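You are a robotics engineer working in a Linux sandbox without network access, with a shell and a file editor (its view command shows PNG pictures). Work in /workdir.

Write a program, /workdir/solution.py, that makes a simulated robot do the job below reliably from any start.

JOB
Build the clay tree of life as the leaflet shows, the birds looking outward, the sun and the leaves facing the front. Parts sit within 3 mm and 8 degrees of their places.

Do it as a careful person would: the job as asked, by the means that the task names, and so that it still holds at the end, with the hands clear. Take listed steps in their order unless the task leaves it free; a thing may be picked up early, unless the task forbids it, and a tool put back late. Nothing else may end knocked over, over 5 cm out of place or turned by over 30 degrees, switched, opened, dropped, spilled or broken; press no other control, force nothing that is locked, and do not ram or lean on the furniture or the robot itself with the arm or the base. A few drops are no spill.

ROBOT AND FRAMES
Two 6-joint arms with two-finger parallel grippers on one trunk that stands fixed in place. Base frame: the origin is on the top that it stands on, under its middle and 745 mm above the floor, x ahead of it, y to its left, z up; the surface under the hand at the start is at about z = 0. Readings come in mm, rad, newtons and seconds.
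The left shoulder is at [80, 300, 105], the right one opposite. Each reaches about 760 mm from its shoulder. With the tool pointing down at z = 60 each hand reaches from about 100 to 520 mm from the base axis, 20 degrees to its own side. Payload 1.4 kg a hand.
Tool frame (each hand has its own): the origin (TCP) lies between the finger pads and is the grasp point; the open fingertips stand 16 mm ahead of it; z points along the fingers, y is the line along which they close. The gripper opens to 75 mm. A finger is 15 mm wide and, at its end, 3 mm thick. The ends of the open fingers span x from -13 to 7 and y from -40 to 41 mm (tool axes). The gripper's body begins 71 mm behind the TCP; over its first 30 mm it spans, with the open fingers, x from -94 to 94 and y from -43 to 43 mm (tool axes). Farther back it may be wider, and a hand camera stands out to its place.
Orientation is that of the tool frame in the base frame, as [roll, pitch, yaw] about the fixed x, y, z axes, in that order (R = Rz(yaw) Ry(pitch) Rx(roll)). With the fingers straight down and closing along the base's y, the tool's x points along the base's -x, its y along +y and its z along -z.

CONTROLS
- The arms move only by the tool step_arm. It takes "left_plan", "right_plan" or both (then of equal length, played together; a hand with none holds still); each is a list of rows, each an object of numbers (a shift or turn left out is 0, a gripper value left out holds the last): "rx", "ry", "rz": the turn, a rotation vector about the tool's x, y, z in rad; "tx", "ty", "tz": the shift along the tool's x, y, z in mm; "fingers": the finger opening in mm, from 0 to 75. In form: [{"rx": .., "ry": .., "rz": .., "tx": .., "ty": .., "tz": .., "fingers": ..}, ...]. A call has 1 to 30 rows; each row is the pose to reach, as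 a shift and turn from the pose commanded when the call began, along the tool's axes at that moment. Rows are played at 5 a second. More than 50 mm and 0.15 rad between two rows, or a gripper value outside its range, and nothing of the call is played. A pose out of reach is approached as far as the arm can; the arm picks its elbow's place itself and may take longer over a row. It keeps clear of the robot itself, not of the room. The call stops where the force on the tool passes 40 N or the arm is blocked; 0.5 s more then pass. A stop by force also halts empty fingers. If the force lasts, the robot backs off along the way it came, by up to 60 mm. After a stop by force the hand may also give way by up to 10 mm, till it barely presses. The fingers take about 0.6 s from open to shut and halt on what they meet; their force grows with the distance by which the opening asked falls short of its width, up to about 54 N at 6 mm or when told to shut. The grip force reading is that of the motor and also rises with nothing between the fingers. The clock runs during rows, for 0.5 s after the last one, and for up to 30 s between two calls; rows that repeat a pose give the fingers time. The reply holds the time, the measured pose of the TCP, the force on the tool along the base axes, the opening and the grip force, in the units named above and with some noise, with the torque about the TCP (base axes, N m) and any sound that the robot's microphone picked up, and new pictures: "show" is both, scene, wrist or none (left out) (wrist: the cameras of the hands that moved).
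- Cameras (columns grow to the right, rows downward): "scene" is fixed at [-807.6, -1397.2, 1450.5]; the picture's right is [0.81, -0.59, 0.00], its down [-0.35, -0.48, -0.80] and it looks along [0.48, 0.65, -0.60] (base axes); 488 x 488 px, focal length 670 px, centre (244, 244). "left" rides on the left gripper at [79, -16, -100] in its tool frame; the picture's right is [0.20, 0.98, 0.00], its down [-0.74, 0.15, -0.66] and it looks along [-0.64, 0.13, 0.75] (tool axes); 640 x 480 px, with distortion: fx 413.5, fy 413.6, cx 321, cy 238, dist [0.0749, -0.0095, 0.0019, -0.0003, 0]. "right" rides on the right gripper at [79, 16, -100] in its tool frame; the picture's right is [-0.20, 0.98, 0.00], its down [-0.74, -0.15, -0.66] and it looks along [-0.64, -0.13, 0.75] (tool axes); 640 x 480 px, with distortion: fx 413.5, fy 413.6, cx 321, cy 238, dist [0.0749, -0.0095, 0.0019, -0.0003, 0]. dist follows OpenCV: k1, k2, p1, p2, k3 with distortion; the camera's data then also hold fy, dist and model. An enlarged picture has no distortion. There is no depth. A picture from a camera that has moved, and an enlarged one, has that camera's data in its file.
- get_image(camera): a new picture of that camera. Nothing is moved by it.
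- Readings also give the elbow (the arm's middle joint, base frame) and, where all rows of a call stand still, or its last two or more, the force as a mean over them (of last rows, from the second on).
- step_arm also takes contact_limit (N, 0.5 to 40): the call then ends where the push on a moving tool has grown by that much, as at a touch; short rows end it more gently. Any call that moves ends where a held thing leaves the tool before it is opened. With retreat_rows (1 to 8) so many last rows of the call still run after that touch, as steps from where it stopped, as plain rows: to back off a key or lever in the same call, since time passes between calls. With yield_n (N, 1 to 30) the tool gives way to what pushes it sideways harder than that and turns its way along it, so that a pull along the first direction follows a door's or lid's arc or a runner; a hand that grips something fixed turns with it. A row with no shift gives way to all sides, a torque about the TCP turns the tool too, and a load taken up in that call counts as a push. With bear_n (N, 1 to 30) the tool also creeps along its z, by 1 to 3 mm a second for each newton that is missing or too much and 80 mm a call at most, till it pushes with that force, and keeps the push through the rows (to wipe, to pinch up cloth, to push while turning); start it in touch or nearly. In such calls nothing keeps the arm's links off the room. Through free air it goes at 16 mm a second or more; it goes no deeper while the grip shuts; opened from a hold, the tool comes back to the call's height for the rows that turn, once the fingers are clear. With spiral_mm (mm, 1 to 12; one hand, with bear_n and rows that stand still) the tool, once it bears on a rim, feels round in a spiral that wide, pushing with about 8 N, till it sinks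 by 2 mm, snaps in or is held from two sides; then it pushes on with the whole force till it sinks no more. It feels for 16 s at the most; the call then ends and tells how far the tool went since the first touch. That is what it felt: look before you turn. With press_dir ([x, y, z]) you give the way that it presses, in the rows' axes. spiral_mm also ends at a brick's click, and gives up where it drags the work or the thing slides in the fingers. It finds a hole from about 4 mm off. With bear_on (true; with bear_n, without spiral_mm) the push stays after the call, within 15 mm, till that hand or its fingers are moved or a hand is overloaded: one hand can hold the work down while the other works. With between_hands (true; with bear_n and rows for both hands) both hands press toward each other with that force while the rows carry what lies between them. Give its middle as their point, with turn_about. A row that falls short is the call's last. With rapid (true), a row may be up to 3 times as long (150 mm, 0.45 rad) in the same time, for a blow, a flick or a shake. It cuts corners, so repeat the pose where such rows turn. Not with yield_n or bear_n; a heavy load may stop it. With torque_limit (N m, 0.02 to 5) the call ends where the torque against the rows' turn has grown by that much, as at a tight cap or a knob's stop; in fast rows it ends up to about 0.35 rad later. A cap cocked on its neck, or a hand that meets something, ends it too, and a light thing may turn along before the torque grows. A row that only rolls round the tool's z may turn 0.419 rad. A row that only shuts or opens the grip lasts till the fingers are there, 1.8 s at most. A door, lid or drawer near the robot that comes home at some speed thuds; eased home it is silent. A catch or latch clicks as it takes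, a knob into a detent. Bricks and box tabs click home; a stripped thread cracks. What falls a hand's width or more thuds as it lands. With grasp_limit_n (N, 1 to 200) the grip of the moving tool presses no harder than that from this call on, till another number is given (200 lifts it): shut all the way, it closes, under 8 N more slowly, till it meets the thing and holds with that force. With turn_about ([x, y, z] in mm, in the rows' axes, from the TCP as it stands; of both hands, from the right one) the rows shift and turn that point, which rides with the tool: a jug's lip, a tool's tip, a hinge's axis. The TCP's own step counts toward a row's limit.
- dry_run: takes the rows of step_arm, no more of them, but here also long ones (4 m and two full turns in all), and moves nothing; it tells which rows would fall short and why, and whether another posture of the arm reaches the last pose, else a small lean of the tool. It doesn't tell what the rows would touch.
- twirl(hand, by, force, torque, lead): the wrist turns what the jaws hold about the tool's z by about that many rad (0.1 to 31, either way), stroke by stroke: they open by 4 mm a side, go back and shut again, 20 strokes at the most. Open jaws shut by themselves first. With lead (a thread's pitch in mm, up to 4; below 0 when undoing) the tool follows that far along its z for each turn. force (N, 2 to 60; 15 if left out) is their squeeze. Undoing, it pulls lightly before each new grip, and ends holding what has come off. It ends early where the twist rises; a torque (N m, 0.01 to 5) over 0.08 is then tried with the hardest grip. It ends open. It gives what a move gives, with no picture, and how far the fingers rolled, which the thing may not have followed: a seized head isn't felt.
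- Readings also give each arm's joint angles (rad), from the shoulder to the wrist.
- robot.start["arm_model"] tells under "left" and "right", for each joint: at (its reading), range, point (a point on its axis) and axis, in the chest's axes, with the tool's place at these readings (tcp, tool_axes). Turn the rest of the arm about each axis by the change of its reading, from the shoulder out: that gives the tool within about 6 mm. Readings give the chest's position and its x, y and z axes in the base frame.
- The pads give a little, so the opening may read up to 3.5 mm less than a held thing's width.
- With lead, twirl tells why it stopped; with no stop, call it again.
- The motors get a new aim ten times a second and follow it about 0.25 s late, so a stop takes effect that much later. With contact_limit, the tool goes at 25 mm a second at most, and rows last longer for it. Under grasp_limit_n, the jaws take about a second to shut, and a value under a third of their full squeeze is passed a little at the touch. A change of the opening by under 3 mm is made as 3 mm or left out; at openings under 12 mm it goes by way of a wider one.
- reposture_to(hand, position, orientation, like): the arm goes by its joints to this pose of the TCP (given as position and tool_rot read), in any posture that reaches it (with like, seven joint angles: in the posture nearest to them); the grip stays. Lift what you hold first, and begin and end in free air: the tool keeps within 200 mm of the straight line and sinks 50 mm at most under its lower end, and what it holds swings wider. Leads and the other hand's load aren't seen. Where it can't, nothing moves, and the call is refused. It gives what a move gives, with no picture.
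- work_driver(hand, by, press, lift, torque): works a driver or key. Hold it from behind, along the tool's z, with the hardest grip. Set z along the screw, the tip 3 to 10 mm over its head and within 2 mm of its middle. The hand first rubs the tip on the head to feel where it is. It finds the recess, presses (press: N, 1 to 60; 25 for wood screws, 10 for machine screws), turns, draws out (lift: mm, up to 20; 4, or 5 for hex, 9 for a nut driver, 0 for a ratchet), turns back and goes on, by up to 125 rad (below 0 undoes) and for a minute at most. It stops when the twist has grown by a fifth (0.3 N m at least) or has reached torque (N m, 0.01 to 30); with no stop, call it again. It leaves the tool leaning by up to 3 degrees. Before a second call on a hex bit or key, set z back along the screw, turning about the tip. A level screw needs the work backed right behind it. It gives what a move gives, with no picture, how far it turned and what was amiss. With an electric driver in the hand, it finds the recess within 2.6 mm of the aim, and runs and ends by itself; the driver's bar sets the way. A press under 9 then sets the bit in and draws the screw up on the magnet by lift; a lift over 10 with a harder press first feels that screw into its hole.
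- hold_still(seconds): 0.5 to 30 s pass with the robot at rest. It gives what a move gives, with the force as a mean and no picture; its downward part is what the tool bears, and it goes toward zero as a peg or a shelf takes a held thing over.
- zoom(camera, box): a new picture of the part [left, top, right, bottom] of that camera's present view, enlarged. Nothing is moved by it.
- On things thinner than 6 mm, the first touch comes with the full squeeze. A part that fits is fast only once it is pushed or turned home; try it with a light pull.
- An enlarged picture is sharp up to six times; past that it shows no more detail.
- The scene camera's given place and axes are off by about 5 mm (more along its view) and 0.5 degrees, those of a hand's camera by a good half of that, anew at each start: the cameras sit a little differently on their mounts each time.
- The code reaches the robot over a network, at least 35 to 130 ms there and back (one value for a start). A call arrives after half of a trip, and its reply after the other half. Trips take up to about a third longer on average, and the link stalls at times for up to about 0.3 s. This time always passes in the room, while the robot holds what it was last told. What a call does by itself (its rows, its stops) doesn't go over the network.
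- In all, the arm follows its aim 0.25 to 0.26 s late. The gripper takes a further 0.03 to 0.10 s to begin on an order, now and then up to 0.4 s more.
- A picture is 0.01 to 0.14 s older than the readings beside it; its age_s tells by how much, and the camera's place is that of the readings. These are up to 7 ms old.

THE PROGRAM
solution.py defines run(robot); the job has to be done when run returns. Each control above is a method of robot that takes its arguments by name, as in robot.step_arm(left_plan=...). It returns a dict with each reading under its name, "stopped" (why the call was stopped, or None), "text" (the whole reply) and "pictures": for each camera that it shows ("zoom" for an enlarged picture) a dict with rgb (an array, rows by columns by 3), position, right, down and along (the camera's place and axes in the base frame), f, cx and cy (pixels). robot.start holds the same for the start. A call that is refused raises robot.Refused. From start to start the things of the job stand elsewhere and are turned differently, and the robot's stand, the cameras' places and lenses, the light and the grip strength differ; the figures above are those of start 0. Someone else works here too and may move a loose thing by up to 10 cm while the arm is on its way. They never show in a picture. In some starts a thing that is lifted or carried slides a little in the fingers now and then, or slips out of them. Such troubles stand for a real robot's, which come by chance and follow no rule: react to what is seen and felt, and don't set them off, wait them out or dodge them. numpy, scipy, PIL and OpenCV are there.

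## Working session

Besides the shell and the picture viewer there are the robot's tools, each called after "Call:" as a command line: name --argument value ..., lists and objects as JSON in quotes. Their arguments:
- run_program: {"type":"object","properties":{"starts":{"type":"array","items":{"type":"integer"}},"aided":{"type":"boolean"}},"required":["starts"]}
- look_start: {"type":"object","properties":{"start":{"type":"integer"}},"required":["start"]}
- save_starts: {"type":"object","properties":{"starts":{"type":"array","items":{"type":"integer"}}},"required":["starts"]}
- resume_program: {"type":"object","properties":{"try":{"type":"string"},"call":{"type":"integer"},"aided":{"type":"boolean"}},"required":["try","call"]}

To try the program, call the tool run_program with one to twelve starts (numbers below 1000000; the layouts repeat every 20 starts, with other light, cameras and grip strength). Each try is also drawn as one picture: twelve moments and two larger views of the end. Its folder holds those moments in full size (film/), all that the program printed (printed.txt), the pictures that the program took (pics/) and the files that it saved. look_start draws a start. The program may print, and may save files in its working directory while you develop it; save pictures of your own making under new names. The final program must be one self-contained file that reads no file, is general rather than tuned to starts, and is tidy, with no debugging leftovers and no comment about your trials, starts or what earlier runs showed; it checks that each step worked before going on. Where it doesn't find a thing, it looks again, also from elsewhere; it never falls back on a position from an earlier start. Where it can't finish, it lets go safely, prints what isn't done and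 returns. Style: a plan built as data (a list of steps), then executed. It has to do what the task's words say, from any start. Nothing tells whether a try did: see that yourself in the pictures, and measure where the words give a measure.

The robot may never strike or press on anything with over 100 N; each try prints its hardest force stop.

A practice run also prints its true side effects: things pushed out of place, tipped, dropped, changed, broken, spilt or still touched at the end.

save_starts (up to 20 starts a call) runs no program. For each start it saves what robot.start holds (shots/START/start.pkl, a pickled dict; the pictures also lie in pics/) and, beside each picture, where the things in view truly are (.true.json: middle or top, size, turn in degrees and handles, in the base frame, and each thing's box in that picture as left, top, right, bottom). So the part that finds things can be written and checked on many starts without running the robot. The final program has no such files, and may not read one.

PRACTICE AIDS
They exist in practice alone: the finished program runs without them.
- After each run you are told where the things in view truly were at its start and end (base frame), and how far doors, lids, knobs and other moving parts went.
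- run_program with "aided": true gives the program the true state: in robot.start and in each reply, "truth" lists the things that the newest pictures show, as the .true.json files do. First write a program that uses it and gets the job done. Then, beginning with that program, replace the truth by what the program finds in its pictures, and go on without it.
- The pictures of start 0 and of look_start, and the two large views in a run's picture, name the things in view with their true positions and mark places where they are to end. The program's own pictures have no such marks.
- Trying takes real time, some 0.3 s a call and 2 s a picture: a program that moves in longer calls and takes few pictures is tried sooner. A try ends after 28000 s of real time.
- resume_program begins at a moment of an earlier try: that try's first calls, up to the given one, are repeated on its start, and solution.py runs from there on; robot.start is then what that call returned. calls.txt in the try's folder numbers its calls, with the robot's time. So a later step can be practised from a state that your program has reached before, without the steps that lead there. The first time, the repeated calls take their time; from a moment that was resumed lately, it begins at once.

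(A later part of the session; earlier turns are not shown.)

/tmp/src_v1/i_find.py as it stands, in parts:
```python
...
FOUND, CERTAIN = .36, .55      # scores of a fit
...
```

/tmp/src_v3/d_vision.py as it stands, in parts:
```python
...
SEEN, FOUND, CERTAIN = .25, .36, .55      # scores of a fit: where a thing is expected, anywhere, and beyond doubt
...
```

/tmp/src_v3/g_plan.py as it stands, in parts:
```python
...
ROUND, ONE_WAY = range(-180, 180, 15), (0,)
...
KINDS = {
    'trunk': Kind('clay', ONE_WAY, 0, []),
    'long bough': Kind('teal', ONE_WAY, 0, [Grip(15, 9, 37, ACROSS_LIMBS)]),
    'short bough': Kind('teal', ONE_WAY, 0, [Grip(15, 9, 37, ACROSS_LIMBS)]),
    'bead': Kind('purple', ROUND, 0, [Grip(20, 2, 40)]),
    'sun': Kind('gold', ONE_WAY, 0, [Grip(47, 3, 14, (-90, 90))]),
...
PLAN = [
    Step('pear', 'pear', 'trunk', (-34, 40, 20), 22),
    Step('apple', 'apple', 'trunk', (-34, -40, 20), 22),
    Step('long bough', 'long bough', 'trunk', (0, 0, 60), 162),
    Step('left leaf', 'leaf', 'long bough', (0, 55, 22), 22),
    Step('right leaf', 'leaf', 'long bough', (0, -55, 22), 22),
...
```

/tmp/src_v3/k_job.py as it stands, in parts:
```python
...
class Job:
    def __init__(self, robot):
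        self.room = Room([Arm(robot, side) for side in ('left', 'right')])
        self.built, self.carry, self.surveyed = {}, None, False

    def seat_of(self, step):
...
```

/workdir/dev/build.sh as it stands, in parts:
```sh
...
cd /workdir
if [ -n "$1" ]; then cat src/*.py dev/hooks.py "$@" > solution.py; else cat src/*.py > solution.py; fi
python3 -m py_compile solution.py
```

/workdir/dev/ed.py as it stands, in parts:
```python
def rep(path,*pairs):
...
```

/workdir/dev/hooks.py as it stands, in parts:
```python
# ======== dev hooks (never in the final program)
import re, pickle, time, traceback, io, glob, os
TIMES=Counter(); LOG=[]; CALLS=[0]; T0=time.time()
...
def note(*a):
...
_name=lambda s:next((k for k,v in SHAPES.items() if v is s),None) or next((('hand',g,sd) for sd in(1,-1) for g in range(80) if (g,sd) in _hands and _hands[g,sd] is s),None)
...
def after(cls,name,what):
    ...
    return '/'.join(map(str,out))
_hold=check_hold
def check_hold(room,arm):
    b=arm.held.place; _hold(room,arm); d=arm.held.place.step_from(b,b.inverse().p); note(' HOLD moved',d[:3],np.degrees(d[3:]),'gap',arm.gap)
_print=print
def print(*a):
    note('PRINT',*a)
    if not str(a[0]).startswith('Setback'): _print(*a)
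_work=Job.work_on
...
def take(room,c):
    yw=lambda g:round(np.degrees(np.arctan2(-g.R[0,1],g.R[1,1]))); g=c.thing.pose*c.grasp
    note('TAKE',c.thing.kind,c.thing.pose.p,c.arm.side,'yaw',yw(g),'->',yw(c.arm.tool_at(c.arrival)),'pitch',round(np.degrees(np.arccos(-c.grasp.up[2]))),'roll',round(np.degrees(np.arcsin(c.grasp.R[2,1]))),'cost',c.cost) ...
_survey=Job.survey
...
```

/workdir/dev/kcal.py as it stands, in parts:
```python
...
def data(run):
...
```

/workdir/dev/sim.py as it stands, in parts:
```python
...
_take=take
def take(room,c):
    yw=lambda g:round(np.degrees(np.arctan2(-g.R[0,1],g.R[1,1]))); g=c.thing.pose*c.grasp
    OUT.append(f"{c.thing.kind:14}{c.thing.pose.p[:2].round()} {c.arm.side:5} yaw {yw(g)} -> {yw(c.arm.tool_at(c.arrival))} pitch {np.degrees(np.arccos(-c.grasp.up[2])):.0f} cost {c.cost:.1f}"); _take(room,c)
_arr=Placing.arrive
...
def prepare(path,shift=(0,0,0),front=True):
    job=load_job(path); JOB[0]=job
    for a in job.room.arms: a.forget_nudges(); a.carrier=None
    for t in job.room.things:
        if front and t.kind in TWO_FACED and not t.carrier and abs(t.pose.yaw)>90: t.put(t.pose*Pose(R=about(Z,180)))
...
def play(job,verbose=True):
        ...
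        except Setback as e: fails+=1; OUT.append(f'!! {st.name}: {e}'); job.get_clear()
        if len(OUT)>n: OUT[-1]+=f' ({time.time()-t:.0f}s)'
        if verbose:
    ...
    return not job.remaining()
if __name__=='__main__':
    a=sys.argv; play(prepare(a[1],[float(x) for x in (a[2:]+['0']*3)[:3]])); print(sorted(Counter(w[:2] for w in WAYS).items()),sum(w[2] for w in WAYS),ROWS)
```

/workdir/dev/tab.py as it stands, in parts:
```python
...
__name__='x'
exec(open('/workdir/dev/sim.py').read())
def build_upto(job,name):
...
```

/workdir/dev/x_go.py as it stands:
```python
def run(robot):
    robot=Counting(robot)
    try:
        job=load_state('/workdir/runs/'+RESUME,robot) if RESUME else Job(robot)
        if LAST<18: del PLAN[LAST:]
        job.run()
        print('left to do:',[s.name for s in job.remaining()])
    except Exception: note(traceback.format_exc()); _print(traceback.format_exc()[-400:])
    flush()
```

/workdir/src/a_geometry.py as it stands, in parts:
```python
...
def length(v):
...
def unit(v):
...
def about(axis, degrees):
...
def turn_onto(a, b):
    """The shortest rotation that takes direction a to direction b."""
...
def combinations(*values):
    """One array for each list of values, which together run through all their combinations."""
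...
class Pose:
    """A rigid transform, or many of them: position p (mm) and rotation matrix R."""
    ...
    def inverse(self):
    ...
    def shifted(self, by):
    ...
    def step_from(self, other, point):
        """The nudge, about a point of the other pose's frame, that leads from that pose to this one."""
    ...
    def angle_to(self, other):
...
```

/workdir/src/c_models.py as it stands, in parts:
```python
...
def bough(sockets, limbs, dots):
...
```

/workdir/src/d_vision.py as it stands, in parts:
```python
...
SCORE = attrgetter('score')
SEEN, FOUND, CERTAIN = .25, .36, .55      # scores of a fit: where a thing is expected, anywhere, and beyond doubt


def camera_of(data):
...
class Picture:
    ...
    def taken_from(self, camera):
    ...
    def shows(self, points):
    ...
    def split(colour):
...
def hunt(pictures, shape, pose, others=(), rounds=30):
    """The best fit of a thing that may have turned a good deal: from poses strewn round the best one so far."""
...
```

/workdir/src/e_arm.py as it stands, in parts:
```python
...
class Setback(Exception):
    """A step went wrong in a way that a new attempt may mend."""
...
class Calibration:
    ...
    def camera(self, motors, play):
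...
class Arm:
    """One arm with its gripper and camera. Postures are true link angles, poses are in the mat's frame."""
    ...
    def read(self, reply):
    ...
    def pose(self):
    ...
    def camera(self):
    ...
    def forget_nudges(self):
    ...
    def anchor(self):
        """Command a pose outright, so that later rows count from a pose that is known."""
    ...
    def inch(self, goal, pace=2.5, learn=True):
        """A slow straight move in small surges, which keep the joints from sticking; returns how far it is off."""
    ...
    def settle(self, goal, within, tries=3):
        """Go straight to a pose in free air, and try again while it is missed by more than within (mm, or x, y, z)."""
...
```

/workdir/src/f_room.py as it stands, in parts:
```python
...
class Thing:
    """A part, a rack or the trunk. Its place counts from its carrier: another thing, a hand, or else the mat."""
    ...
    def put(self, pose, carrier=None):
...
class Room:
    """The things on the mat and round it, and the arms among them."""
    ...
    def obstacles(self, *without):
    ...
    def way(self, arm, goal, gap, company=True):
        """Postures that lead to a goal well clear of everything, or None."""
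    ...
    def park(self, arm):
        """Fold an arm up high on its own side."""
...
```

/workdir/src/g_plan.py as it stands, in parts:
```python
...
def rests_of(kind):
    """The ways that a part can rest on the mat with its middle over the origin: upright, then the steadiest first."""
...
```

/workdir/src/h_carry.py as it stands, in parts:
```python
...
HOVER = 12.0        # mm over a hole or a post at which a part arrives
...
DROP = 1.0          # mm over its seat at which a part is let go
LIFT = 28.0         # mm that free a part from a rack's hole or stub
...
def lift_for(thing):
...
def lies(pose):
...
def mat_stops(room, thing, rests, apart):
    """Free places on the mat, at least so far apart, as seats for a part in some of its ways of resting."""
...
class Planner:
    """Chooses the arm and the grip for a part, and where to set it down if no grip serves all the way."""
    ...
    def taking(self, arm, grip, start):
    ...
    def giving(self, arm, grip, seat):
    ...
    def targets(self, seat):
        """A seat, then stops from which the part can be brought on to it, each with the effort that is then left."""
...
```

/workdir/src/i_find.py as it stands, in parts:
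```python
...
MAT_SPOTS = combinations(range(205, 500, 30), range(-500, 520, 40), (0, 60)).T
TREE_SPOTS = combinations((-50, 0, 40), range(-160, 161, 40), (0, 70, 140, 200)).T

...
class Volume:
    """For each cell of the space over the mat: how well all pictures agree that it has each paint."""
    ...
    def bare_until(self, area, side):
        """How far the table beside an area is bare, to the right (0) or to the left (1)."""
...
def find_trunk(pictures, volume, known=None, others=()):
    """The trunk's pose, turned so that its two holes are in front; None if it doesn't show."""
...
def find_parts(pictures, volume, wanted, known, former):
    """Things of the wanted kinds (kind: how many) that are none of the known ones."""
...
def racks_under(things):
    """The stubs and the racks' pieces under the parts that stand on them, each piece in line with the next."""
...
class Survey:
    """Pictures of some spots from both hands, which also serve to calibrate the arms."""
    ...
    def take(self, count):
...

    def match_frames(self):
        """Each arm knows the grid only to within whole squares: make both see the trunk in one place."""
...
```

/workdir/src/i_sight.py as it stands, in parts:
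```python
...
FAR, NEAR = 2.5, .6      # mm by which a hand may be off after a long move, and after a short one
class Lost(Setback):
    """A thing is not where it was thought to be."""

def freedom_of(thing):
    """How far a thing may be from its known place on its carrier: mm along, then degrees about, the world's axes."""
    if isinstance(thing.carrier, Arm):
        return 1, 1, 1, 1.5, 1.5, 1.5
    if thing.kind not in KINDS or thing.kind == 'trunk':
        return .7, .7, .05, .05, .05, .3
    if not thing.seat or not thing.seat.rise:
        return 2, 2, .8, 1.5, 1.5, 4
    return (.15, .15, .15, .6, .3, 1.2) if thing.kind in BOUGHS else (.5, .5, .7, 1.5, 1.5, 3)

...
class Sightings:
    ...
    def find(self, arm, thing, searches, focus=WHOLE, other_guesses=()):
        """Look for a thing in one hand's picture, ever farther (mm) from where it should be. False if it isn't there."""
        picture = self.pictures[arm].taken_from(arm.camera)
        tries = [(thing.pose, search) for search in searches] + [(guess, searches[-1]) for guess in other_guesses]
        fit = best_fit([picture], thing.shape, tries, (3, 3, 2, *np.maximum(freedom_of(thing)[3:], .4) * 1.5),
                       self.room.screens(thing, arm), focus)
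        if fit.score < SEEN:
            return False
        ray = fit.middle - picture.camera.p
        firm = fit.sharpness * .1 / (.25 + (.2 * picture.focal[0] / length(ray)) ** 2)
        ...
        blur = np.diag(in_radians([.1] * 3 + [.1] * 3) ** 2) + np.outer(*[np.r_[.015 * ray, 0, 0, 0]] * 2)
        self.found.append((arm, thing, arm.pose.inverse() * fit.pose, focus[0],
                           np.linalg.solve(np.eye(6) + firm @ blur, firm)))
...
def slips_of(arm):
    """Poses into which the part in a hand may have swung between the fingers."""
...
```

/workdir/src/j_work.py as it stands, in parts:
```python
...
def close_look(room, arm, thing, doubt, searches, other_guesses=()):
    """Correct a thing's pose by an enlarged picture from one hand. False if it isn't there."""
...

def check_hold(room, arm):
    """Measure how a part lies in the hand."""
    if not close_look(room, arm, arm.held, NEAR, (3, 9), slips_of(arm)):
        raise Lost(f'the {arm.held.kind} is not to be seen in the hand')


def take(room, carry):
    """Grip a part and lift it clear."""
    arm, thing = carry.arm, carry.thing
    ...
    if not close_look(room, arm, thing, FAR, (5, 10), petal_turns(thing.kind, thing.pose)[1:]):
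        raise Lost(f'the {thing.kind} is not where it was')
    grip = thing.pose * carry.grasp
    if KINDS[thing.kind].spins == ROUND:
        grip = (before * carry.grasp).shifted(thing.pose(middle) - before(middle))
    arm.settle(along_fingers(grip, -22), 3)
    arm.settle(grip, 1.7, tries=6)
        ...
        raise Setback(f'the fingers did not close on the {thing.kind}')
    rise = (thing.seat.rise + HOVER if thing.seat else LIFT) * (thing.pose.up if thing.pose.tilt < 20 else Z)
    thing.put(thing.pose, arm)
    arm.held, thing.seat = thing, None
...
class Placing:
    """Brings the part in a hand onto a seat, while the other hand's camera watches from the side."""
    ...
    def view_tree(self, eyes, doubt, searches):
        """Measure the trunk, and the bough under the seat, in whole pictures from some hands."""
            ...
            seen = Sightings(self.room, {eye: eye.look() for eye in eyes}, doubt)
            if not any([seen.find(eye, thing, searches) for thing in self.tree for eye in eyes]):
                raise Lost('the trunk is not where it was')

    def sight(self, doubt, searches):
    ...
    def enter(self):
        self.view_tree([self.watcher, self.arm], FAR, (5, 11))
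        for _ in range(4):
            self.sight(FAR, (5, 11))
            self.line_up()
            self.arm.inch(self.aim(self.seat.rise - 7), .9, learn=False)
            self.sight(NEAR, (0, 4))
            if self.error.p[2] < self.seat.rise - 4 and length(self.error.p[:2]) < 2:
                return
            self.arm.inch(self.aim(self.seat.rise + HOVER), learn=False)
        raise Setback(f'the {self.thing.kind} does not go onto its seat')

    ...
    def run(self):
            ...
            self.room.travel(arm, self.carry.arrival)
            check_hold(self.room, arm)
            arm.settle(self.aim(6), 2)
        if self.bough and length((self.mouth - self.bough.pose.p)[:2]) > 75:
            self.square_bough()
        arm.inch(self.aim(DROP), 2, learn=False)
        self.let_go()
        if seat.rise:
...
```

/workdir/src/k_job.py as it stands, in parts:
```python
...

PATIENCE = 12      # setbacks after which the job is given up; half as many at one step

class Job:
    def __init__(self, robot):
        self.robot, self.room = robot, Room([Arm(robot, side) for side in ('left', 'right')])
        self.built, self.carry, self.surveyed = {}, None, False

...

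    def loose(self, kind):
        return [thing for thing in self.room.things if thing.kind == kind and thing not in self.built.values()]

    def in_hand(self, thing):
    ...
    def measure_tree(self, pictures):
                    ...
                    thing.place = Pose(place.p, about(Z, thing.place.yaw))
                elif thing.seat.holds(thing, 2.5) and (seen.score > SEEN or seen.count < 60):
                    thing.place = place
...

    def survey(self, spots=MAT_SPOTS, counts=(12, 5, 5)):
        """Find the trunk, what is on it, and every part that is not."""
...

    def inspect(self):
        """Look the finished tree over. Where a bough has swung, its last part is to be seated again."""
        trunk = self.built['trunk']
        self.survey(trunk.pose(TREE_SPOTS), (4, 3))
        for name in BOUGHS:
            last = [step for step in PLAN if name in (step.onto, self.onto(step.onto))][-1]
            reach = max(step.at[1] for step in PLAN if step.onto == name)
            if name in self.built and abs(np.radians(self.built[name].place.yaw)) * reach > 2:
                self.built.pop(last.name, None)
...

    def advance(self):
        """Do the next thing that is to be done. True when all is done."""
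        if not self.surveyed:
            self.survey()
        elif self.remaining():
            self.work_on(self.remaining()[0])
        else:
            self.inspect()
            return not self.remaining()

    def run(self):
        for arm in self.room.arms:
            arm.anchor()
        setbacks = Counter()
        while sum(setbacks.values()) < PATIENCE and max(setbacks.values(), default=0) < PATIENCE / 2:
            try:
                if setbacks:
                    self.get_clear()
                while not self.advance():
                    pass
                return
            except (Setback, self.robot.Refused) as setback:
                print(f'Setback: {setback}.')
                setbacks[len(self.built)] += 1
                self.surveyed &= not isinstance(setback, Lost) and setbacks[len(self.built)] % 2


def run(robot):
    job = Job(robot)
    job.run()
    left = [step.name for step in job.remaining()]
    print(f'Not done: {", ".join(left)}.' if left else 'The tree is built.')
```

```bash
cd /workdir && cat dev/ed.py && cat > /tmp/e1.py <<'EOF'
from ed import rep
rep('i_sight',
'''def freedom_of(thing):
    """How far a thing may be from its known place on its carrier: mm along, then degrees about, the world's axes."""
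    if isinstance(thing.carrier, Arm):
        return 1, 1, 1, 1.5, 1.5, 1.5
    if thing.kind not in KINDS or thing.kind == 'trunk':
        return .7, .7, .05, .05, .05, .3
    if not thing.seat or not thing.seat.rise:
        return 2, 2, .8, 1.5, 1.5, 4
    return''',
'''def is_loose(thing):
    """Whether a thing is a part that no hole or post is known to hold."""
    return thing.kind in KINDS and thing.kind != 'trunk' and not (thing.seat and thing.seat.rise)


def freedom_of(thing):
    """How far a thing may be from its known place on its carrier: mm along, then degrees about, the world's axes."""
    if isinstance(thing.carrier, Arm):
        return 1, 1, 1, 1.5, 1.5, 1.5
    if is_loose(thing):
        return (3, 3, 1.5, 4, 4, 8) if lies(thing.pose) else (2, 2, .8, 1.5, 1.5, 4)
    if not thing.seat:
        return .7, .7, .05, .05, .05, .3
    return''',
'''        """Look for a thing in one hand's picture, ever farther (mm) from where it should be. False if it isn't there."""
        picture = self.pictures[arm].taken_from(arm.camera)
''',
'''        """Look for a thing in one hand's picture, ever farther (mm) from where it should be.

        False if it isn't there, None if its place is out of sight.
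        """
        picture, screens = self.pictures[arm].taken_from(arm.camera), self.room.screens(thing, arm)
''',
'''                       self.room.screens(thing, arm), focus)
        if fit.score < SEEN:
            return False
''',
'''                       screens, focus)
        if fit.score < .45 and fit.count >= GLIMPSE and is_loose(thing):
            turned = hunt([picture], thing.shape, thing.pose, screens)
            fit = turned if turned.score > max(fit.score + .1, FOUND) and turned.count >= GLIMPSE else fit
        if fit.score < SEEN:
            return None if fit.count < GLIMPSE else False
''',
'arm.pose.inverse() * fit.pose, focus[0],','arm.pose.inverse() * fit.pose, fit.pivot,')
rep('d_vision',
'''and beyond doubt
''','''and beyond doubt
GLIMPSE = 60                              # points of an outline that are too few to tell that a thing is gone
''')
rep('j_work',
'''def check_hold(room, arm):
    """Measure how a part lies in the hand."""
    if not close_look(room, arm, arm.held, NEAR, (3, 9), slips_of(arm)):
        raise Lost(f'the {arm.held.kind} is not to be seen in the hand')
''',
'''def measure_hold(room, arm):
    """Measure how a part lies in the hand. False if that can't be made out."""
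    return close_look(room, arm, arm.held, NEAR, (3, 9), slips_of(arm))


def held_as_planned(carry):
    slip, middle = carry.grasp * carry.thing.place, carry.grasp.p[2] * Z
    spin = 0 if KINDS[carry.thing.kind].spins == ROUND else slip.yaw
    return max(slip.tilt, abs(spin)) < 5 and length(slip(middle) - middle) < 4
''',
'''    """Grip a part and lift it clear."""''','''    """Grip a part and lift it clear. False if it then doesn't lie in the hand as it should."""''',
'''        raise Lost(f'the {thing.kind} is not where it was')
    grip = thing.pose * carry.grasp
    if KINDS[thing.kind].spins == ROUND:
        grip = (before * carry.grasp).shifted(thing.pose(middle) - before(middle))
''',
'''        room.things.remove(thing)
        raise Lost(f'the {thing.kind} is not where it was')
    grip = thing.pose * carry.grasp
    if KINDS[thing.kind].spins == ROUND:
        swing = turn_onto(before.up, thing.pose.up if lies(before) else before.up)
        grip = (before * carry.grasp).turned(swing, before(middle)).shifted(thing.pose(middle) - before(middle))
''',
'''    rise = (thing.seat.rise + HOVER if thing.seat else LIFT) * (thing.pose.up if thing.pose.tilt < 20 else Z)
''','''    rise = lift_for(thing) * (Z if lies(thing.pose) else thing.pose.up)
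''',
'''    check_hold(room, arm)
    arm.forget_nudges()
''','''    seen = measure_hold(room, arm)
    arm.forget_nudges()
    return seen and held_as_planned(carry)
''',
'''            if not any([seen.find(eye, thing, searches) for thing in self.tree for eye in eyes]):
                raise''','''            found = [seen.find(eye, thing, searches) for thing in self.tree for eye in eyes]
            if False in found and True not in found:
                raise''',
'''        for _ in range(4):
            self.view_tree([self.watcher, self.arm], NEAR, (0, 4))
            tool, back = self.arm.pose, about(Z, -self.bough.place.yaw)
            square = tool.turned(back, self.bough.pose.p).p
            if length(square - tool.p) < 1:
                return
            aim = self.aim(4)
            self.arm.inch(Pose([*square[:2], aim.p[2]], back @ aim.R), 1.2, learn=False)
''','''        lead = np.zeros(3)
        for _ in range(8):
            self.view_tree([self.watcher, self.arm], NEAR, (0, 4))
            tool, aim, back = self.arm.pose, self.aim(2 * DROP), about(Z, -self.bough.place.yaw)
            swing = tool.turned(back, self.bough.pose.p).p - tool.p
            if length(swing) < .9:
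                return
            self.arm.inch(Pose([*(tool.p + swing + lead)[:2], aim.p[2]], back @ aim.R), 1.2, learn=False)
            lead = lead * (lead @ swing > 0) + .5 * unit(swing)
''',
'''            check_hold(self.room, arm)
            arm.settle(self.aim(6), 2)
        if self.bough and length((self.mouth - self.bough.pose.p)[:2]) > 75:
            self.square_bough()
        arm.inch(self.aim(DROP), 2, learn=False)
''','''            measure_hold(self.room, arm)
            arm.settle(self.aim(6), 2)
        arm.inch(self.aim(DROP), 2, learn=False)
        if self.bough and length((self.mouth - self.bough.pose.p)[:2]) > 75:
            self.square_bough()
''')
rep('i_find',
'''TREE_SPOTS =''','''WIDE_SPOTS = combinations(range(115, 600, 35), range(-520, 580, 40), (0, 30)).T
TREE_SPOTS =''',
'''    def match_frames(self):''','''    def covers(self, thing):
        """Whether some pictures show a thing's place from near enough."""
        points = thing.cloud[::40]
        return sum(picture.shows(points).mean() > .8 and length(points.mean(0) - picture.camera.p) < 480
                   for arm in self.room.arms for picture, _ in self.shots[arm]) >= 2

    def match_frames(self):''')
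EOF
dev/py /tmp/e1.py; python3 - <<'EOF'
s=open('/workdir/src/k_job.py').read()
a=s.index("    def survey(self"); b=s.index("    def inspect(self)")
s=s[:a]+'''    def survey(self, spots, counts):
        """Find the trunk, what is on it, and every part that is not."""
        room, survey = self.room, Survey(self.room, spots)
        for count in counts:
            survey.take(count)
            if 'trunk' not in self.built and not survey.match_frames():
                continue
            pictures = survey.pictures()
            volume, trunk = Volume(pictures), self.built.get('trunk')
            place = find_trunk(pictures, volume, trunk, room.screens(trunk, *room.arms))
            if not place:
                continue
            self.built.setdefault('trunk', Thing('trunk', place)).put(Pose(place.p * [1, 1, 0], about(Z, place.yaw)))
            self.measure_tree(pictures)
            known = [*self.built.values(), *(t for t in self.loose() if self.in_hand(t) or not survey.covers(t))]
            wanted = Counter(step.kind for step in PLAN) - Counter(thing.kind for thing in known)
            room.things = known + find_parts(pictures, volume, wanted, known, room.things)
            self.surveyed = True
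            if len(room.things) > len(PLAN):
                break
        if not self.surveyed:
            raise Lost('the trunk is not to be seen')
        if not room.racks:
            self.lay_out(volume)
        self.adopt()

    def lay_out(self, volume):
        """From where the parts are set out, tell the racks, the mat and the room round it."""
        room, places = self.room, np.array([thing.pose.p for thing in self.room.things])
        room.racks, room.floor = racks_under(self.loose()), 0
        room.spots = combinations(*map(np.arange, places.min(0)[:2], places.max(0)[:2] + 1, (30, 30)), [0]).T
        cloud = room.obstacles().data[:-1, :2]
        room.area = np.array([cloud.min(0), cloud.max(0) + [15, 0]])
        room.area[:, 1] = [volume.bare_until(room.area, side) for side in (0, 1)]

    def fetch(self, step, seat):
        """Take a part for a step. Gives where it is to go: to its seat, or to a stop if no grip serves all the way."""
        outward, last = seat.pose().p - self.built['trunk'].pose.p, self.carry and self.carry.thing
        parts = sorted(self.loose(step.kind), key=lambda thing: (thing is not last, -thing.pose.p[1] * outward[1]))
        if not parts:
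            raise Lost(f'no {step.kind} is to be seen')
        for thing in parts:
            plan = Planner(self.room, thing).fetch(seat)
            if plan:
                target, self.carry = plan
                return target if take(self.room, self.carry) else self.redirect(seat)
        raise Setback(f'no grip brings the {step.kind} to its seat')

    def redirect(self, seat=None):
        """Go on with a part as it lies in the hand: toward a seat if that can be done, or else onto the mat."""
        room, arm, thing = self.room, self.carry.arm, self.carry.thing
        planner = Planner(room, thing)
        onward = (target for target, _ in planner.targets(seat)) if measure_hold(room, arm) and seat else ()
        arm.forget_nudges()
        for target in chain(onward, mat_stops(room, thing, rests_of(thing.kind)[bool(KINDS[thing.kind].peg):], 60)):
            carry = planner.onward(arm, self.carry.width, target)
            if carry.cost < np.inf:
                self.carry = carry
                return target
        raise Setback(f'there is no place for the {thing.kind} as it lies in the hand')

    def work_on(self, step):
        seat = self.seat_of(step)
        target = self.redirect(seat) if self.holding() else self.fetch(step, seat)
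        Placing(self.room, self.carry, target).run()
        if target is seat:
            self.built[step.name] = self.carry.thing

'''+s[b:]
s=s.replace('''    def loose(self, kind):
        return [thing for thing in self.room.things if thing.kind == kind and thing not in self.built.values()]
''','''    def loose(self, kind=None):
        return [thing for thing in self.room.things if kind in (None, thing.kind) and thing not in self.built.values()]

    def holding(self):
        return any(arm.held for arm in self.room.arms)
''')
s=s.replace("seen.count < 60","seen.count < GLIMPSE")
s=s.replace("* reach > 2:","* reach > 1.6:")
a=s.index("    def advance(self)")
s=s[:a]+'''    def advance(self):
        """Do the next thing that is to be done. True when all is done."""
        if not self.surveyed:
            self.survey(*((WIDE_SPOTS, (14, 6, 6)) if self.room.things else (MAT_SPOTS, (12, 5, 5))))
        elif self.remaining():
            self.work_on(self.remaining()[0])
        else:
            self.inspect()
            return not self.remaining()

    def stand_down(self):
        """Set down what is still held, and take the hands out of the way."""
        with suppress(*self.troubles):
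            self.get_clear()
            if self.holding():
                target = self.redirect()
                Placing(self.room, self.carry, target).run()
        for arm in self.room.arms:
            with suppress(*self.troubles):
                self.room.park(arm)

    def run(self):
        """True if the tree is built and was found in order."""
        for arm in self.room.arms:
            arm.anchor()
        attempts, setbacks, troubled = Counter(), Counter(), False
        while setbacks.total() < PATIENCE and attempts[stage := len(self.built)] < PATIENCE:
            attempts[stage] += 1
            try:
                if troubled:
                    self.get_clear()
                    troubled = False
                if self.advance():
                    return True
            except self.troubles as trouble:
                print(f'Setback: {trouble}.')
                setbacks[stage], troubled = setbacks[stage] + 1, True
                self.surveyed &= not isinstance(trouble, Lost) and setbacks[stage] % 2
        self.stand_down()
        return False


def run(robot):
    job = Job(robot)
    if job.run():
        print('The tree is built.')
    else:
        print(f'Not done: {", ".join(step.name for step in job.remaining()) or "the last look over the tree"}.')
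'''
s=s.replace("PATIENCE = 12      # setbacks after which the job is given up; half as many at one step","PATIENCE = 16      # setbacks in all, or attempts at one step, after which the job is given up")
s=s.replace('''        self.robot, self.room = robot, Room([Arm(robot, side) for side in ('left', 'right')])
''','''        self.room = Room([Arm(robot, side) for side in ('left', 'right')])
        self.troubles = Setback, robot.Refused, ValueError, LookupError
''')
s=s.replace('''        trunk = self.built['trunk']
        self.survey(trunk.pose(TREE_SPOTS), (4, 3))
''','''        self.surveyed = False
        self.survey(self.built['trunk'].pose(TREE_SPOTS), (4, 3))
''')
open('/workdir/src/k_job.py','w').write(s)
EOF
grep -n "racks_under" -A10 src/i_find.py | head -14
```

```text
def rep(path,*pairs):
    path='/workdir/'+(path if '.' in path else f'src/{path}.py'); s=open(path).read()
    for a,b in zip(pairs[::2],pairs[1::2]):
        assert s.count(a)==1,(s.count(a),a); s=s.replace(a,b)
    open(path,'w').write(s)
170:def racks_under(things):
171-    """The stubs and the racks' pieces under the parts that stand on them, each piece in line with the next."""
172-    racked = [t for t in things if t.pose.tilt < 20 and (KINDS[t.kind].peg or t.kind == 'candle')]
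173-    racks = [Thing('stub', t.pose) for t in things if t.pose.tilt < 20 and t not in racked]
174-    for thing in racked:
175-        line = min((t.pose.p - thing.pose.p for t in racked if t is not thing), key=length, default=Y)
176-        racks.append(Thing('peg rack' if KINDS[thing.kind].peg else 'candle rack',
177-                           Pose(thing.pose.p * [1, 1, 0], about(Z, np.degrees(np.arctan2(-line[0], line[1]))))))
178-    return racks
179-
180-
```

```bash
cd /workdir && cat > /tmp/e1.py <<'EOF'
from ed import rep
rep('k_job',
"        room, survey = self.room, Survey(self.room, spots)\n","        room, survey, known = self.room, Survey(self.room, spots), []\n",
"            self.surveyed = True\n            if len(room.things)","            if len(room.things)",
"        if not self.surveyed:\n            raise Lost","        if not known:\n            raise Lost",
"        self.adopt()\n","        self.adopt()\n        self.surveyed = True\n",
"        self.surveyed = False\n        self.survey(self.built","        self.survey(self.built")
rep('dev/hooks.py',
'''_hold=check_hold
def check_hold(room,arm):
    b=arm.held.place; _hold(room,arm); d=arm.held.place.step_from(b,b.inverse().p); note(' HOLD moved',d[:3],np.degrees(d[3:]),'gap',arm.gap)''',
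'''_hold=measure_hold
def measure_hold(room,arm):
    b=arm.held.place; r=_hold(room,arm); d=arm.held.place.step_from(b,b.inverse().p); note(' HOLD',r,'moved',d[:3],np.degrees(d[3:]),'gap',arm.gap); return r
_hunt=hunt
def hunt(*a,**k):
    q=QUIET[0]; QUIET[0]=True; n=len(LOG)
    try: r=_hunt(*a,**k)
    finally: QUIET[0]=q; del LOG[n:]
    if not q: note(' HUNT',_name(a[1]),r.score,'turned',float(r.pose.angle_to(a[2])))
    return r
after(Job,'redirect',lambda s,r,*a:(' REDIRECT to',r.support.kind,r.pose().p,'tilt',r.pose().tilt,'cost',s.carry.cost))
after(Job,'fetch',lambda s,r,*a:(' TARGET',r.support.kind,r.pose().p,'tilt',r.pose().tilt))''',
''','cost',c.cost); _take(room,c)''',''','cost',c.cost,'lies',c.thing.pose.tilt); return _take(room,c)''',
'''def print(*a):
    note('PRINT',*a)''','''def print(*a):
    note('PRINT',*a)
    if sys.exc_info()[0] and not isinstance(sys.exc_info()[1],Setback): note(traceback.format_exc())''',
'import re, pickle,','import sys, re, pickle,')
rep('dev/sim.py',
'''cost {c.cost:.1f}"); _take(room,c)''','''cost {c.cost:.1f} tilt {c.thing.pose.tilt:.0f}"); return _take(room,c)
_prun=Placing.run
def prun(s):
    if s.seat.support in s.room.racks or s.seat.support is s.room.mat: OUT[-1]+=f" STOP {s.seat.support.kind} {s.seat.pose().p[:2].round()} tilt {s.seat.pose().tilt:.0f}"
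    _prun(s)
Placing.run=prun''',
'''a.forget_nudges(); a.carrier=None
''','''a.forget_nudges(); a.carrier=None; a.squeeze=0
    if not getattr(job.room,'spots',None) is not None:
        r=job.room; places=np.array([t.pose.p for t in r.things]); r.racks=racks_under(job.loose())
        r.spots=combinations(*map(np.arange,places.min(0)[:2],places.max(0)[:2]+1,(30,30)),[0]).T
''')
s=open('/workdir/dev/x_go.py').read()
open('/workdir/dev/x_go.py','w').write(s.replace("        job.run()\n        print('left to do:',[s.name for s in job.remaining()])","        job.troubles=Setback,robot.Refused,ValueError,LookupError\n        ok=job.run()\n        print('ok' if ok else 'GAVE UP','left to do:',[s.name for s in job.remaining()])"))
EOF
dev/py /tmp/e1.py && time dev/py dev/sim.py 019_start44/state_0.pkl
```

```text
python3.13: can't open file '/workdir/dev/dev/sim.py': [Errno 2] No such file or directory
real	0m0.012s
user	0m0.008s
sys	0m0.004s
```

```bash
cd /workdir && cat dev/py; time dev/py sim.py 019_start44/state_0.pkl
```

```text
#!/bin/sh
cd /workdir/dev; OMP_NUM_THREADS=1 PYTHONPATH=$PYTHONPATH:/workdir/dev exec python3 "$@"
pear          [311. 425.] left  yaw 97 -> -45 pitch 35 cost 7.1 tilt 0 watcher [-142. -214.  112.] angle 81 (4s)
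apple         [ 311. -264.] right yaw -61 -> 45 pitch 35 cost 8.1 tilt 1 watcher [-83. 243. 112.] angle 91 (2s)
long bough    [440. 335.] left  yaw -75 -> -75 pitch 45 cost 6.0 tilt 0 watcher [-193. -170.  112.] angle 99 (2s)
leaf          [311. 309.] left  yaw -90 -> -90 pitch 40 cost 3.3 tilt 1 watcher [-193. -170.  112.] angle 103 (1s)
leaf          [ 226. -263.] right yaw 90 -> 0 pitch 0 cost 3.7 tilt 0 STOP peg rack [ 226. -263.] tilt 0 watcher [111. 293. 156.] angle 70 (15s)
leaf          [ 226. -263.] right yaw -90 -> 0 pitch 25 cost 4.2 tilt 0 watcher [-128.  286.  156.] angle 49 (1s)
pink flower   [226. 368.] left  yaw -75 -> -90 pitch 25 cost 1.9 tilt 0 watcher [-209. -158.  100.] angle 95 (2s)
pink flower   [ 311. -147.] right yaw 105 -> 105 pitch 25 cost 1.7 tilt 0 watcher [-231.  113.  112.] angle 95 (3s)
holder        [226. 309.] left  yaw -60 -> -60 pitch 25 cost 1.3 tilt 0 watcher [-209. -158.  100.] angle 76 (2s)
holder        [ 311. -205.] right yaw 75 -> 75 pitch 25 cost 1.8 tilt 0 watcher [-193.  169.  112.] angle 86 (3s)
bead          [311. 483.] left  yaw 105 -> 0 pitch 35 cost 4.9 tilt 0 watcher [   5. -265.   91.] angle 76 (1s)
short bough   [ 441. -239.] right yaw 50 -> 50 pitch 30 cost 7.2 tilt 0 watcher [-193.  169.  112.] angle 72 (2s)
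sun           [ 311. -322.] right yaw 90 -> 90 pitch 5 cost 4.7 tilt 0 STOP mat [226. -53.] tilt 0 (5s)
sun           [226. -53.] left  yaw -90 -> -90 pitch 40 cost 2.8 tilt 0 watcher [-193. -170.  112.] angle 101 (1s)
yellow flower [226. 427.] left  yaw 90 -> -75 pitch 30 cost 4.0 tilt 0 watcher [-193. -170.  112.] angle 89 (2s)
yellow flower [ 226. -147.] right yaw 105 -> 90 pitch 30 cost 3.0 tilt 0 watcher [-252.   50.  112.] angle 78 (2s)
bird          [311. 367.] left  yaw 95 -> -85 pitch 28 cost 5.7 tilt 1 watcher [-178. -267.  139.] angle 100 (4s)
bird          [ 226. -205.] left  yaw -90 -> -90 pitch 35 cost 3.0 tilt 1 watcher [-230. -114.  112.] angle 91 (3s)
candle        [226. 483.] left  yaw 6 -> -60 pitch 40 cost 3.7 tilt 0 watcher [-209. -158.  100.] angle 78 (3s)
candle        [ 226. -323.] right yaw -69 -> 90 pitch 40 cost 4.1 tilt 1 watcher [-282.  139.  153.] angle 89 (3s)
[((60, 0), 3), ((60, 2), 21), ((60, 3), 17), ((60, 4), 23), ((60, 5), 5), ((120, 4), 2), ((120, 5), 1)] 16.2 [1386]
real	1m3.826s
user	1m3.414s
sys	0m0.280s
```

```bash
cd /workdir && grep TAKE runs/019_start44/log.txt | cut -c1-120; ls runs/019_start4[0-9]/state_0.pkl runs/019_start5*/state_0.pkl; grep -h "found trunk" runs/019_start*/log.txt | awk '{print $1,$4,$5,$6,$8}' | awk -F'[][]' '$2<130' | head -20
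```

```text
[61] TAKE pear [310.9 425.2 15.3] left yaw 97 -> -45 pitch 35 roll 0 cost 7.09
[102] TAKE apple [310.7 -263.6  16.1] right yaw -61 -> 45 pitch 35 roll 0 cost 8.10
[136] TAKE long bough [440.4 335.4  0.1] left yaw -75 -> -75 pitch 45 roll 0 cost 6.02
[175] TAKE leaf [310.9 308.7 17.3] left yaw -90 -> -90 pitch 40 roll 0 cost 2.99
[214] TAKE leaf [225.8 -263.2  17.4] right yaw 90 -> -90 pitch 10 roll 0 cost 3.88
[251] TAKE leaf [226.4 -263.3  16.2] right yaw -89 -> 90 pitch 25 roll 0 cost 3.98
[282] TAKE pink flower [225.8 368.3 14.8] left yaw -75 -> -89 pitch 25 roll 0 cost 1.92
[322] TAKE pink flower [310.7 -147.4  17.6] right yaw 105 -> 105 pitch 25 roll 0 cost 1.66
[367] TAKE holder [225.7 308.7 15.9] left yaw -60 -> -59 pitch 25 roll 0 cost 1.26
[410] TAKE holder [310.5 -205.3  16. ] right yaw 75 -> 75 pitch 25 roll 0 cost 1.83
[461] TAKE bead [310.7 482.7 -0.3] left yaw 105 -> 0 pitch 35 roll 0 cost 4.88
[494] TAKE short bough [441.1 -239.5  -0.6] right yaw 50 -> 50 pitch 30 roll 0 cost 7.22
[527] TAKE sun [310.9 -321.5  -0.4] right yaw 90 -> 90 pitch 5 roll 0 cost 5.01
[545] TAKE sun [210. -23.  0.] left yaw -90 -> -90 pitch 40 roll 0 cost 2.71
[593] TAKE yellow flower [225.8 426.6 15.4] left yaw 90 -> -75 pitch 30 roll 0 cost 4.00
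[631] TAKE yellow flower [225.7 -147.5  17.5] left yaw -90 -> -74 pitch 25 roll 0 cost 3.08
[672] TAKE bird [310.9 366.7 17.1] left yaw 95 -> -85 pitch 28 roll 11 cost 5.14
[712] TAKE bird [225.7 -205.4  17.8] left yaw -90 -> -90 pitch 35 roll 0 cost 2.94
[757] TAKE candle [225.8 483.  -0.5] left yaw 6 -> -61 pitch 40 roll 0 cost 3.74
[797] TAKE candle [225.8 -323.  -0.7] right yaw -69 -> 91 pitch 40 roll 0 cost 4.05
runs/019_start40/state_0.pkl
runs/019_start41/state_0.pkl
runs/019_start43/state_0.pkl
runs/019_start44/state_0.pkl
runs/019_start45/state_0.pkl
runs/019_start46/state_0.pkl
runs/019_start47/state_0.pkl
runs/019_start48/state_0.pkl
runs/019_start50/state_0.pkl
runs/019_start51/state_0.pkl
[60] [333.3 95.6 -0. yaw
[104] [346.8 165.1 -0. yaw
[61] [313. 115.6 -0. yaw
[59] [313.1 115.6 -0. yaw
[60] [353.1 95.6 0. yaw
[62] [333. 95.8 0. yaw
[60] [353. 95.6 0. yaw
[60] [313.1 95.6 0. yaw
[60] [333.1 95.6 -0. yaw
```

```bash
cd /workdir && cat > /tmp/e1.py <<'EOF'
from ed import rep
rep('h_carry',
'''        for arm, grip in product(self.room.arms, self.kind.lying_grips if lies(start) else self.kind.grips):
            taking, before''','''        grips = self.kind.lying_grips if lies(start) else self.kind.grips
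        for arm, grip in product(self.room.arms, grips):
            taking, before''',
'''            cost = taking[a] + giving[b] + .3 * np.abs(before[a] - over[b]).max(1) + length(seat.pose().p - start.p) / 120
''','''            cost = taking[a] + giving[b] + .3 * np.abs(before[a] - over[b]).max(1) + length(seat.pose().p - start.p) / 120
            cost += 3 * (grip is not grips[0])
''')
rep('g_plan','''its grips where it stands and
# where it lies.''','''its grips where it stands and
# where it lies, the surest first.''')
EOF
dev/py /tmp/e1.py
cat > dev/t_shift.py <<'EOF'
# t_shift.py STATE r angle...
import sys
src=open('/workdir/dev/sim.py').read(); exec(src[:src.index("if __name__")])
for spec in sys.argv[2:]:
    r,a=map(float,spec.split('@')); OUT.clear(); t=time.time(); d=r*np.array([np.cos(np.radians(a)),np.sin(np.radians(a))])
    job=prepare(sys.argv[1],(*d,0)); ok=play(job,False)
    print(spec,d.round(),'OK' if ok else 'FAIL','stops',[l.split()[0] for l in OUT if 'STOP' in l],'maxcost',max(float(l.split('cost')[1].split()[0]) for l in OUT if 'cost' in l),[l for l in OUT if l.startswith('!!')],f'{time.time()-t:.0f}s',flush=True)
EOF
(timeout 560 dev/py t_shift.py 019_start44/state_0.pkl 70@90 70@135 70@180 70@225 70@270 70@315 > /tmp/s1.txt 2>&1 &
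timeout 560 dev/py t_shift.py 019_start44/state_0.pkl 95@90 95@135 70@0 70@45 100@0 100@180  > /tmp/s2.txt 2>&1; wait); cat /tmp/s1.txt /tmp/s2.txt
```

```text
70@90 [ 0. 70.] FAIL stops [] maxcost 8.7 ['!! right leaf: no grip brings the leaf to its seat (15s)', '!! right leaf: no grip brings the leaf to its seat (15s)'] 57s
70@135 [-49.  49.] FAIL stops ['leaf', 'sun', 'bird'] maxcost 10.7 ['!! left bird: the other hand finds no place to watch from (3s)', '!! left bird: the other hand finds no place to watch from (1s)'] 60s
70@180 [-70.   0.] OK stops ['leaf', 'sun'] maxcost 8.4 [] 54s
70@225 [-49. -49.] OK stops ['leaf', 'sun'] maxcost 7.8 [] 64s
70@270 [ -0. -70.] OK stops ['leaf', 'sun'] maxcost 7.6 [] 63s
70@315 [ 49. -49.] OK stops ['leaf', 'sun', 'bird'] maxcost 7.7 [] 71s
95@90 [ 0. 95.] FAIL stops ['leaf'] maxcost 8.9 ['!! right leaf: no grip brings the leaf to its seat (18s)', '!! right leaf: no grip brings the leaf to its seat (17s)'] 82s
95@135 [-67.  67.] FAIL stops ['leaf'] maxcost 8.7 ['!! right holder: no grip brings the holder to its seat (67s)', '!! right holder: no grip brings the holder to its seat (69s)'] 236s
70@0 [70.  0.] OK stops ['leaf', 'short', 'sun', 'bird'] maxcost 8.1 [] 89s
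```

```bash
cd /workdir && sed -i 's/fails<2/fails<1/' dev/sim.py
(dev/py t_shift.py 019_start44/state_0.pkl 25@90 40@90 55@90 40@135 55@45 70@160 100@180 100@225 100@270 > /tmp/s1.txt 2>&1 &
dev/py t_shift.py 019_start44/state_0.pkl 70@25 100@0 100@315 85@0 100@290 100@200 100@340 100@250  > /tmp/s2.txt 2>&1; wait); cat /tmp/s1.txt /tmp/s2.txt
```

```text
Still running in the background as job /tmp/bash_jobs.1000/eeab5ea32d17 (pid 10722).
```

```bash
cat /tmp/s1.txt /tmp/s2.txt; ls /tmp/bash_jobs.1000/eeab5ea32d17; ps aux | grep t_shift | head
```

```text
25@90 [ 0. 25.] FAIL stops [] maxcost 8.3 ['!! right leaf: no grip brings the leaf to its seat (21s)'] 54s
40@90 [ 0. 40.] FAIL stops [] maxcost 8.4 ['!! right leaf: no grip brings the leaf to its seat (16s)'] 52s
55@90 [ 0. 55.] FAIL stops [] maxcost 8.5 ['!! right leaf: no grip brings the leaf to its seat (16s)'] 43s
40@135 [-28.  28.] FAIL stops ['leaf', 'sun', 'bird'] maxcost 10.7 ['!! left bird: the other hand finds no place to watch from (4s)'] 104s
55@45 [39. 39.] OK stops ['leaf', 'short', 'sun', 'bird'] maxcost 8.8 [] 115s
70@160 [-66.  24.] FAIL stops ['leaf', 'sun', 'bird'] maxcost 8.6 ['!! left bird: the other hand finds no place to watch from (4s)'] 62s
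100@180 [-100.    0.] FAIL stops ['leaf', 'sun', 'bird'] maxcost 8.5 ['!! left bird: the other hand finds no place to watch from (3s)'] 64s
100@225 [-71. -71.] OK stops ['sun'] maxcost 11.9 [] 62s
100@270 [  -0. -100.] OK stops ['sun'] maxcost 13.4 [] 45s
70@25 [63. 30.] OK stops ['leaf', 'short', 'sun', 'bird'] maxcost 8.4 [] 121s
100@0 [100.   0.] OK stops ['leaf', 'short', 'sun'] maxcost 8.2 [] 78s
100@315 [ 71. -71.] OK stops ['leaf', 'sun'] maxcost 7.7 [] 57s
85@0 [85.  0.] OK stops ['leaf', 'short', 'sun'] maxcost 8.4 [] 79s
100@290 [ 34. -94.] OK stops ['leaf', 'sun'] maxcost 7.8 [] 58s
100@200 [-94. -34.] OK stops ['sun'] maxcost 13.7 [] 53s
100@340 [ 94. -34.] OK stops ['leaf', 'short', 'sun'] maxcost 7.9 [] 74s
100@250 [-34. -94.] OK stops ['sun'] maxcost 11.9 [] 52s
pid
rc
stderr
stdout
waiter
agent    10750  0.0  0.0   4320  2656 ?        S    21:32   0:00 grep t_shift
```

```bash
cd /workdir && cat > /tmp/t1.py <<'EOF'
src=open('/workdir/dev/sim.py').read(); exec(src[:src.index("if __name__")])
def virtual(job,upto):
    for st in PLAN:
        if st.name==upto: return job.seat_of(st),st
        seat=job.seat_of(st); t=sorted(job.loose(st.kind),key=lambda t:-t.pose.p[1]*(1 if 'right' not in st.name else -1))[0]
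        t.seat=seat; t.put(seat.pose(),seat.support); job.built[st.name]=t
for sh in [(0,0),(0,10),(0,25),(0,55),(0,-25)]:
    job=prepare('019_start44/state_0.pkl',(*sh,0)); seat,st=virtual(job,'right leaf'); t=job.loose('leaf')[0]; P=Planner(job.room,t)
    print(sh,seat.pose().p)
    for arm in job.room.arms:
        for g in P.kind.grips:
            c,_=P.giving(arm,g,seat); yaw,pitch,roll=combinations(g.yaws,g.pitches,g.rolls)
            print('  ',arm.side,g.width,[(int(y),int(p),round(float(k),1)) for y,p,k in zip(yaw,pitch,c) if k<np.inf])
EOF
dev/py /tmp/t1.py
```

```text
(0, 0) [313.    60.56  82.  ]
   left 8 [(-90, 10, 2.8), (-90, 15, 2.0), (-90, 20, 2.0), (-90, 25, 2.1), (-90, 30, 3.2)]
   left 22 [(0, 10, 1.1), (0, 15, 0.8), (0, 20, 0.8), (0, 25, 0.9), (0, 30, 0.8), (0, 35, 0.8), (0, 40, 0.8), (0, 45, 0.8), (0, 50, 0.7), (0, 55, 0.6), (0, 60, 0.5), (0, 65, 0.5), (0, 70, 0.4), (0, 75, 0.4), (0, 80, 1.4)]
   right 8 [(90, 20, 1.2), (90, 25, 0.2), (90, 30, 0.0), (90, 35, 0.0), (90, 40, 0.0), (90, 45, 0.0), (90, 50, 2.0), (90, 55, 2.0), (90, 60, 2.0), (90, 65, 2.0), (90, 70, 2.0), (90, 75, 3.2)]
   right 22 [(0, 20, 1.0), (0, 25, 0.9), (0, 30, 0.8), (0, 35, 0.8), (0, 40, 0.8), (0, 45, 0.8), (0, 50, 0.7), (0, 55, 0.6), (0, 60, 0.5), (0, 65, 0.9)]
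(0, 10) [313.    70.56  82.  ]
   left 8 [(-90, 10, 2.6), (-90, 15, 2.0), (-90, 20, 2.0), (-90, 25, 2.1), (-90, 30, 3.2)]
   left 22 [(0, 10, 0.9), (0, 15, 0.8), (0, 20, 0.8), (0, 25, 0.9), (0, 30, 0.8), (0, 35, 0.8), (0, 40, 0.8), (0, 45, 0.8), (0, 50, 0.7), (0, 55, 0.6), (0, 60, 0.5), (0, 65, 0.5), (0, 70, 0.4), (0, 75, 0.4), (0, 80, 0.7)]
   right 8 [(90, 20, 1.2), (90, 25, 0.2), (90, 30, 0.0), (90, 35, 0.0), (90, 40, 0.0), (90, 45, 0.0), (90, 50, 2.0), (90, 55, 2.0), (90, 60, 2.0), (90, 65, 2.0), (90, 70, 2.0), (90, 75, 3.2)]
   right 22 [(0, 20, 1.4), (0, 25, 0.9), (0, 30, 0.8), (0, 35, 0.8), (0, 40, 0.8), (0, 45, 0.8), (0, 50, 0.7), (0, 55, 0.6), (0, 60, 0.5), (0, 65, 1.3)]
(0, 25) [313.    85.56  82.  ]
   left 8 [(-90, 10, 2.4), (-90, 15, 2.0), (-90, 20, 2.0), (-90, 25, 2.1), (-90, 30, 3.2)]
   left 22 [(0, 5, 2.4), (0, 10, 0.9), (0, 15, 0.8), (0, 20, 0.8), (0, 25, 0.9), (0, 30, 0.8), (0, 35, 0.8), (0, 40, 0.8), (0, 45, 0.8), (0, 50, 0.7), (0, 55, 0.6), (0, 60, 0.5), (0, 65, 0.5), (0, 70, 0.4), (0, 75, 0.4), (0, 80, 0.4)]
   right 8 [(90, 20, 1.4), (90, 25, 0.2), (90, 30, 0.0), (90, 35, 0.0), (90, 40, 0.0), (90, 45, 0.0), (90, 50, 2.0), (90, 55, 2.0), (90, 60, 2.0), (90, 65, 2.0), (90, 70, 2.0), (90, 75, 3.2)]
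   right 22 [(0, 25, 0.9), (0, 30, 0.8), (0, 35, 0.8), (0, 40, 0.8), (0, 45, 0.8), (0, 50, 0.7), (0, 55, 0.6), (0, 60, 0.5), (0, 65, 2.9)]
(0, 55) [313.   115.56  82.  ]
   left 8 [(-90, 5, 4.2), (-90, 10, 2.2), (-90, 15, 2.0), (-90, 20, 2.0), (-90, 25, 2.1), (-90, 30, 3.2)]
   left 22 [(0, 5, 1.4), (0, 10, 0.9), (0, 15, 0.8), (0, 20, 0.8), (0, 25, 0.9), (0, 30, 0.8), (0, 35, 0.8), (0, 40, 0.8), (0, 45, 0.8), (0, 50, 0.7), (0, 55, 0.6), (0, 60, 0.5), (0, 65, 0.5), (0, 70, 0.4), (0, 75, 0.4), (0, 80, 0.4)]
   right 8 [(90, 25, 0.2), (90, 30, 0.0), (90, 35, 0.0), (90, 40, 0.0), (90, 45, 0.0), (90, 50, 2.0), (90, 55, 2.0), (90, 60, 2.0), (90, 65, 2.0), (90, 70, 2.0), (90, 75, 3.2)]
   right 22 [(0, 30, 1.0), (0, 35, 0.8), (0, 40, 0.8), (0, 45, 0.8), (0, 50, 0.7), (0, 55, 0.6), (0, 60, 1.4)]
(0, -25) [313.    35.56  82.  ]
   left 8 [(-90, 10, 4.3), (-90, 15, 2.0), (-90, 20, 2.0), (-90, 25, 2.1), (-90, 30, 3.2)]
   left 22 [(0, 10, 1.8), (0, 15, 0.8), (0, 20, 0.8), (0, 25, 0.9), (0, 30, 0.8), (0, 35, 0.8), (0, 40, 0.8), (0, 45, 0.8), (0, 50, 0.7), (0, 55, 0.6), (0, 60, 0.5), (0, 65, 0.5), (0, 70, 0.4), (0, 75, 0.8)]
   right 8 [(90, 20, 1.2), (90, 25, 0.2), (90, 30, 0.0), (90, 35, 0.0), (90, 40, 0.0), (90, 45, 0.0), (90, 50, 2.0), (90, 55, 2.0), (90, 60, 2.0), (90, 65, 2.0), (90, 70, 2.2)]
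   right 22 [(0, 15, 1.3), (0, 20, 0.8), (0, 25, 0.9), (0, 30, 0.8), (0, 35, 0.8), (0, 40, 0.8), (0, 45, 0.8), (0, 50, 0.7), (0, 55, 0.6), (0, 60, 0.5), (0, 65, 0.5), (0, 70, 2.8)]
```

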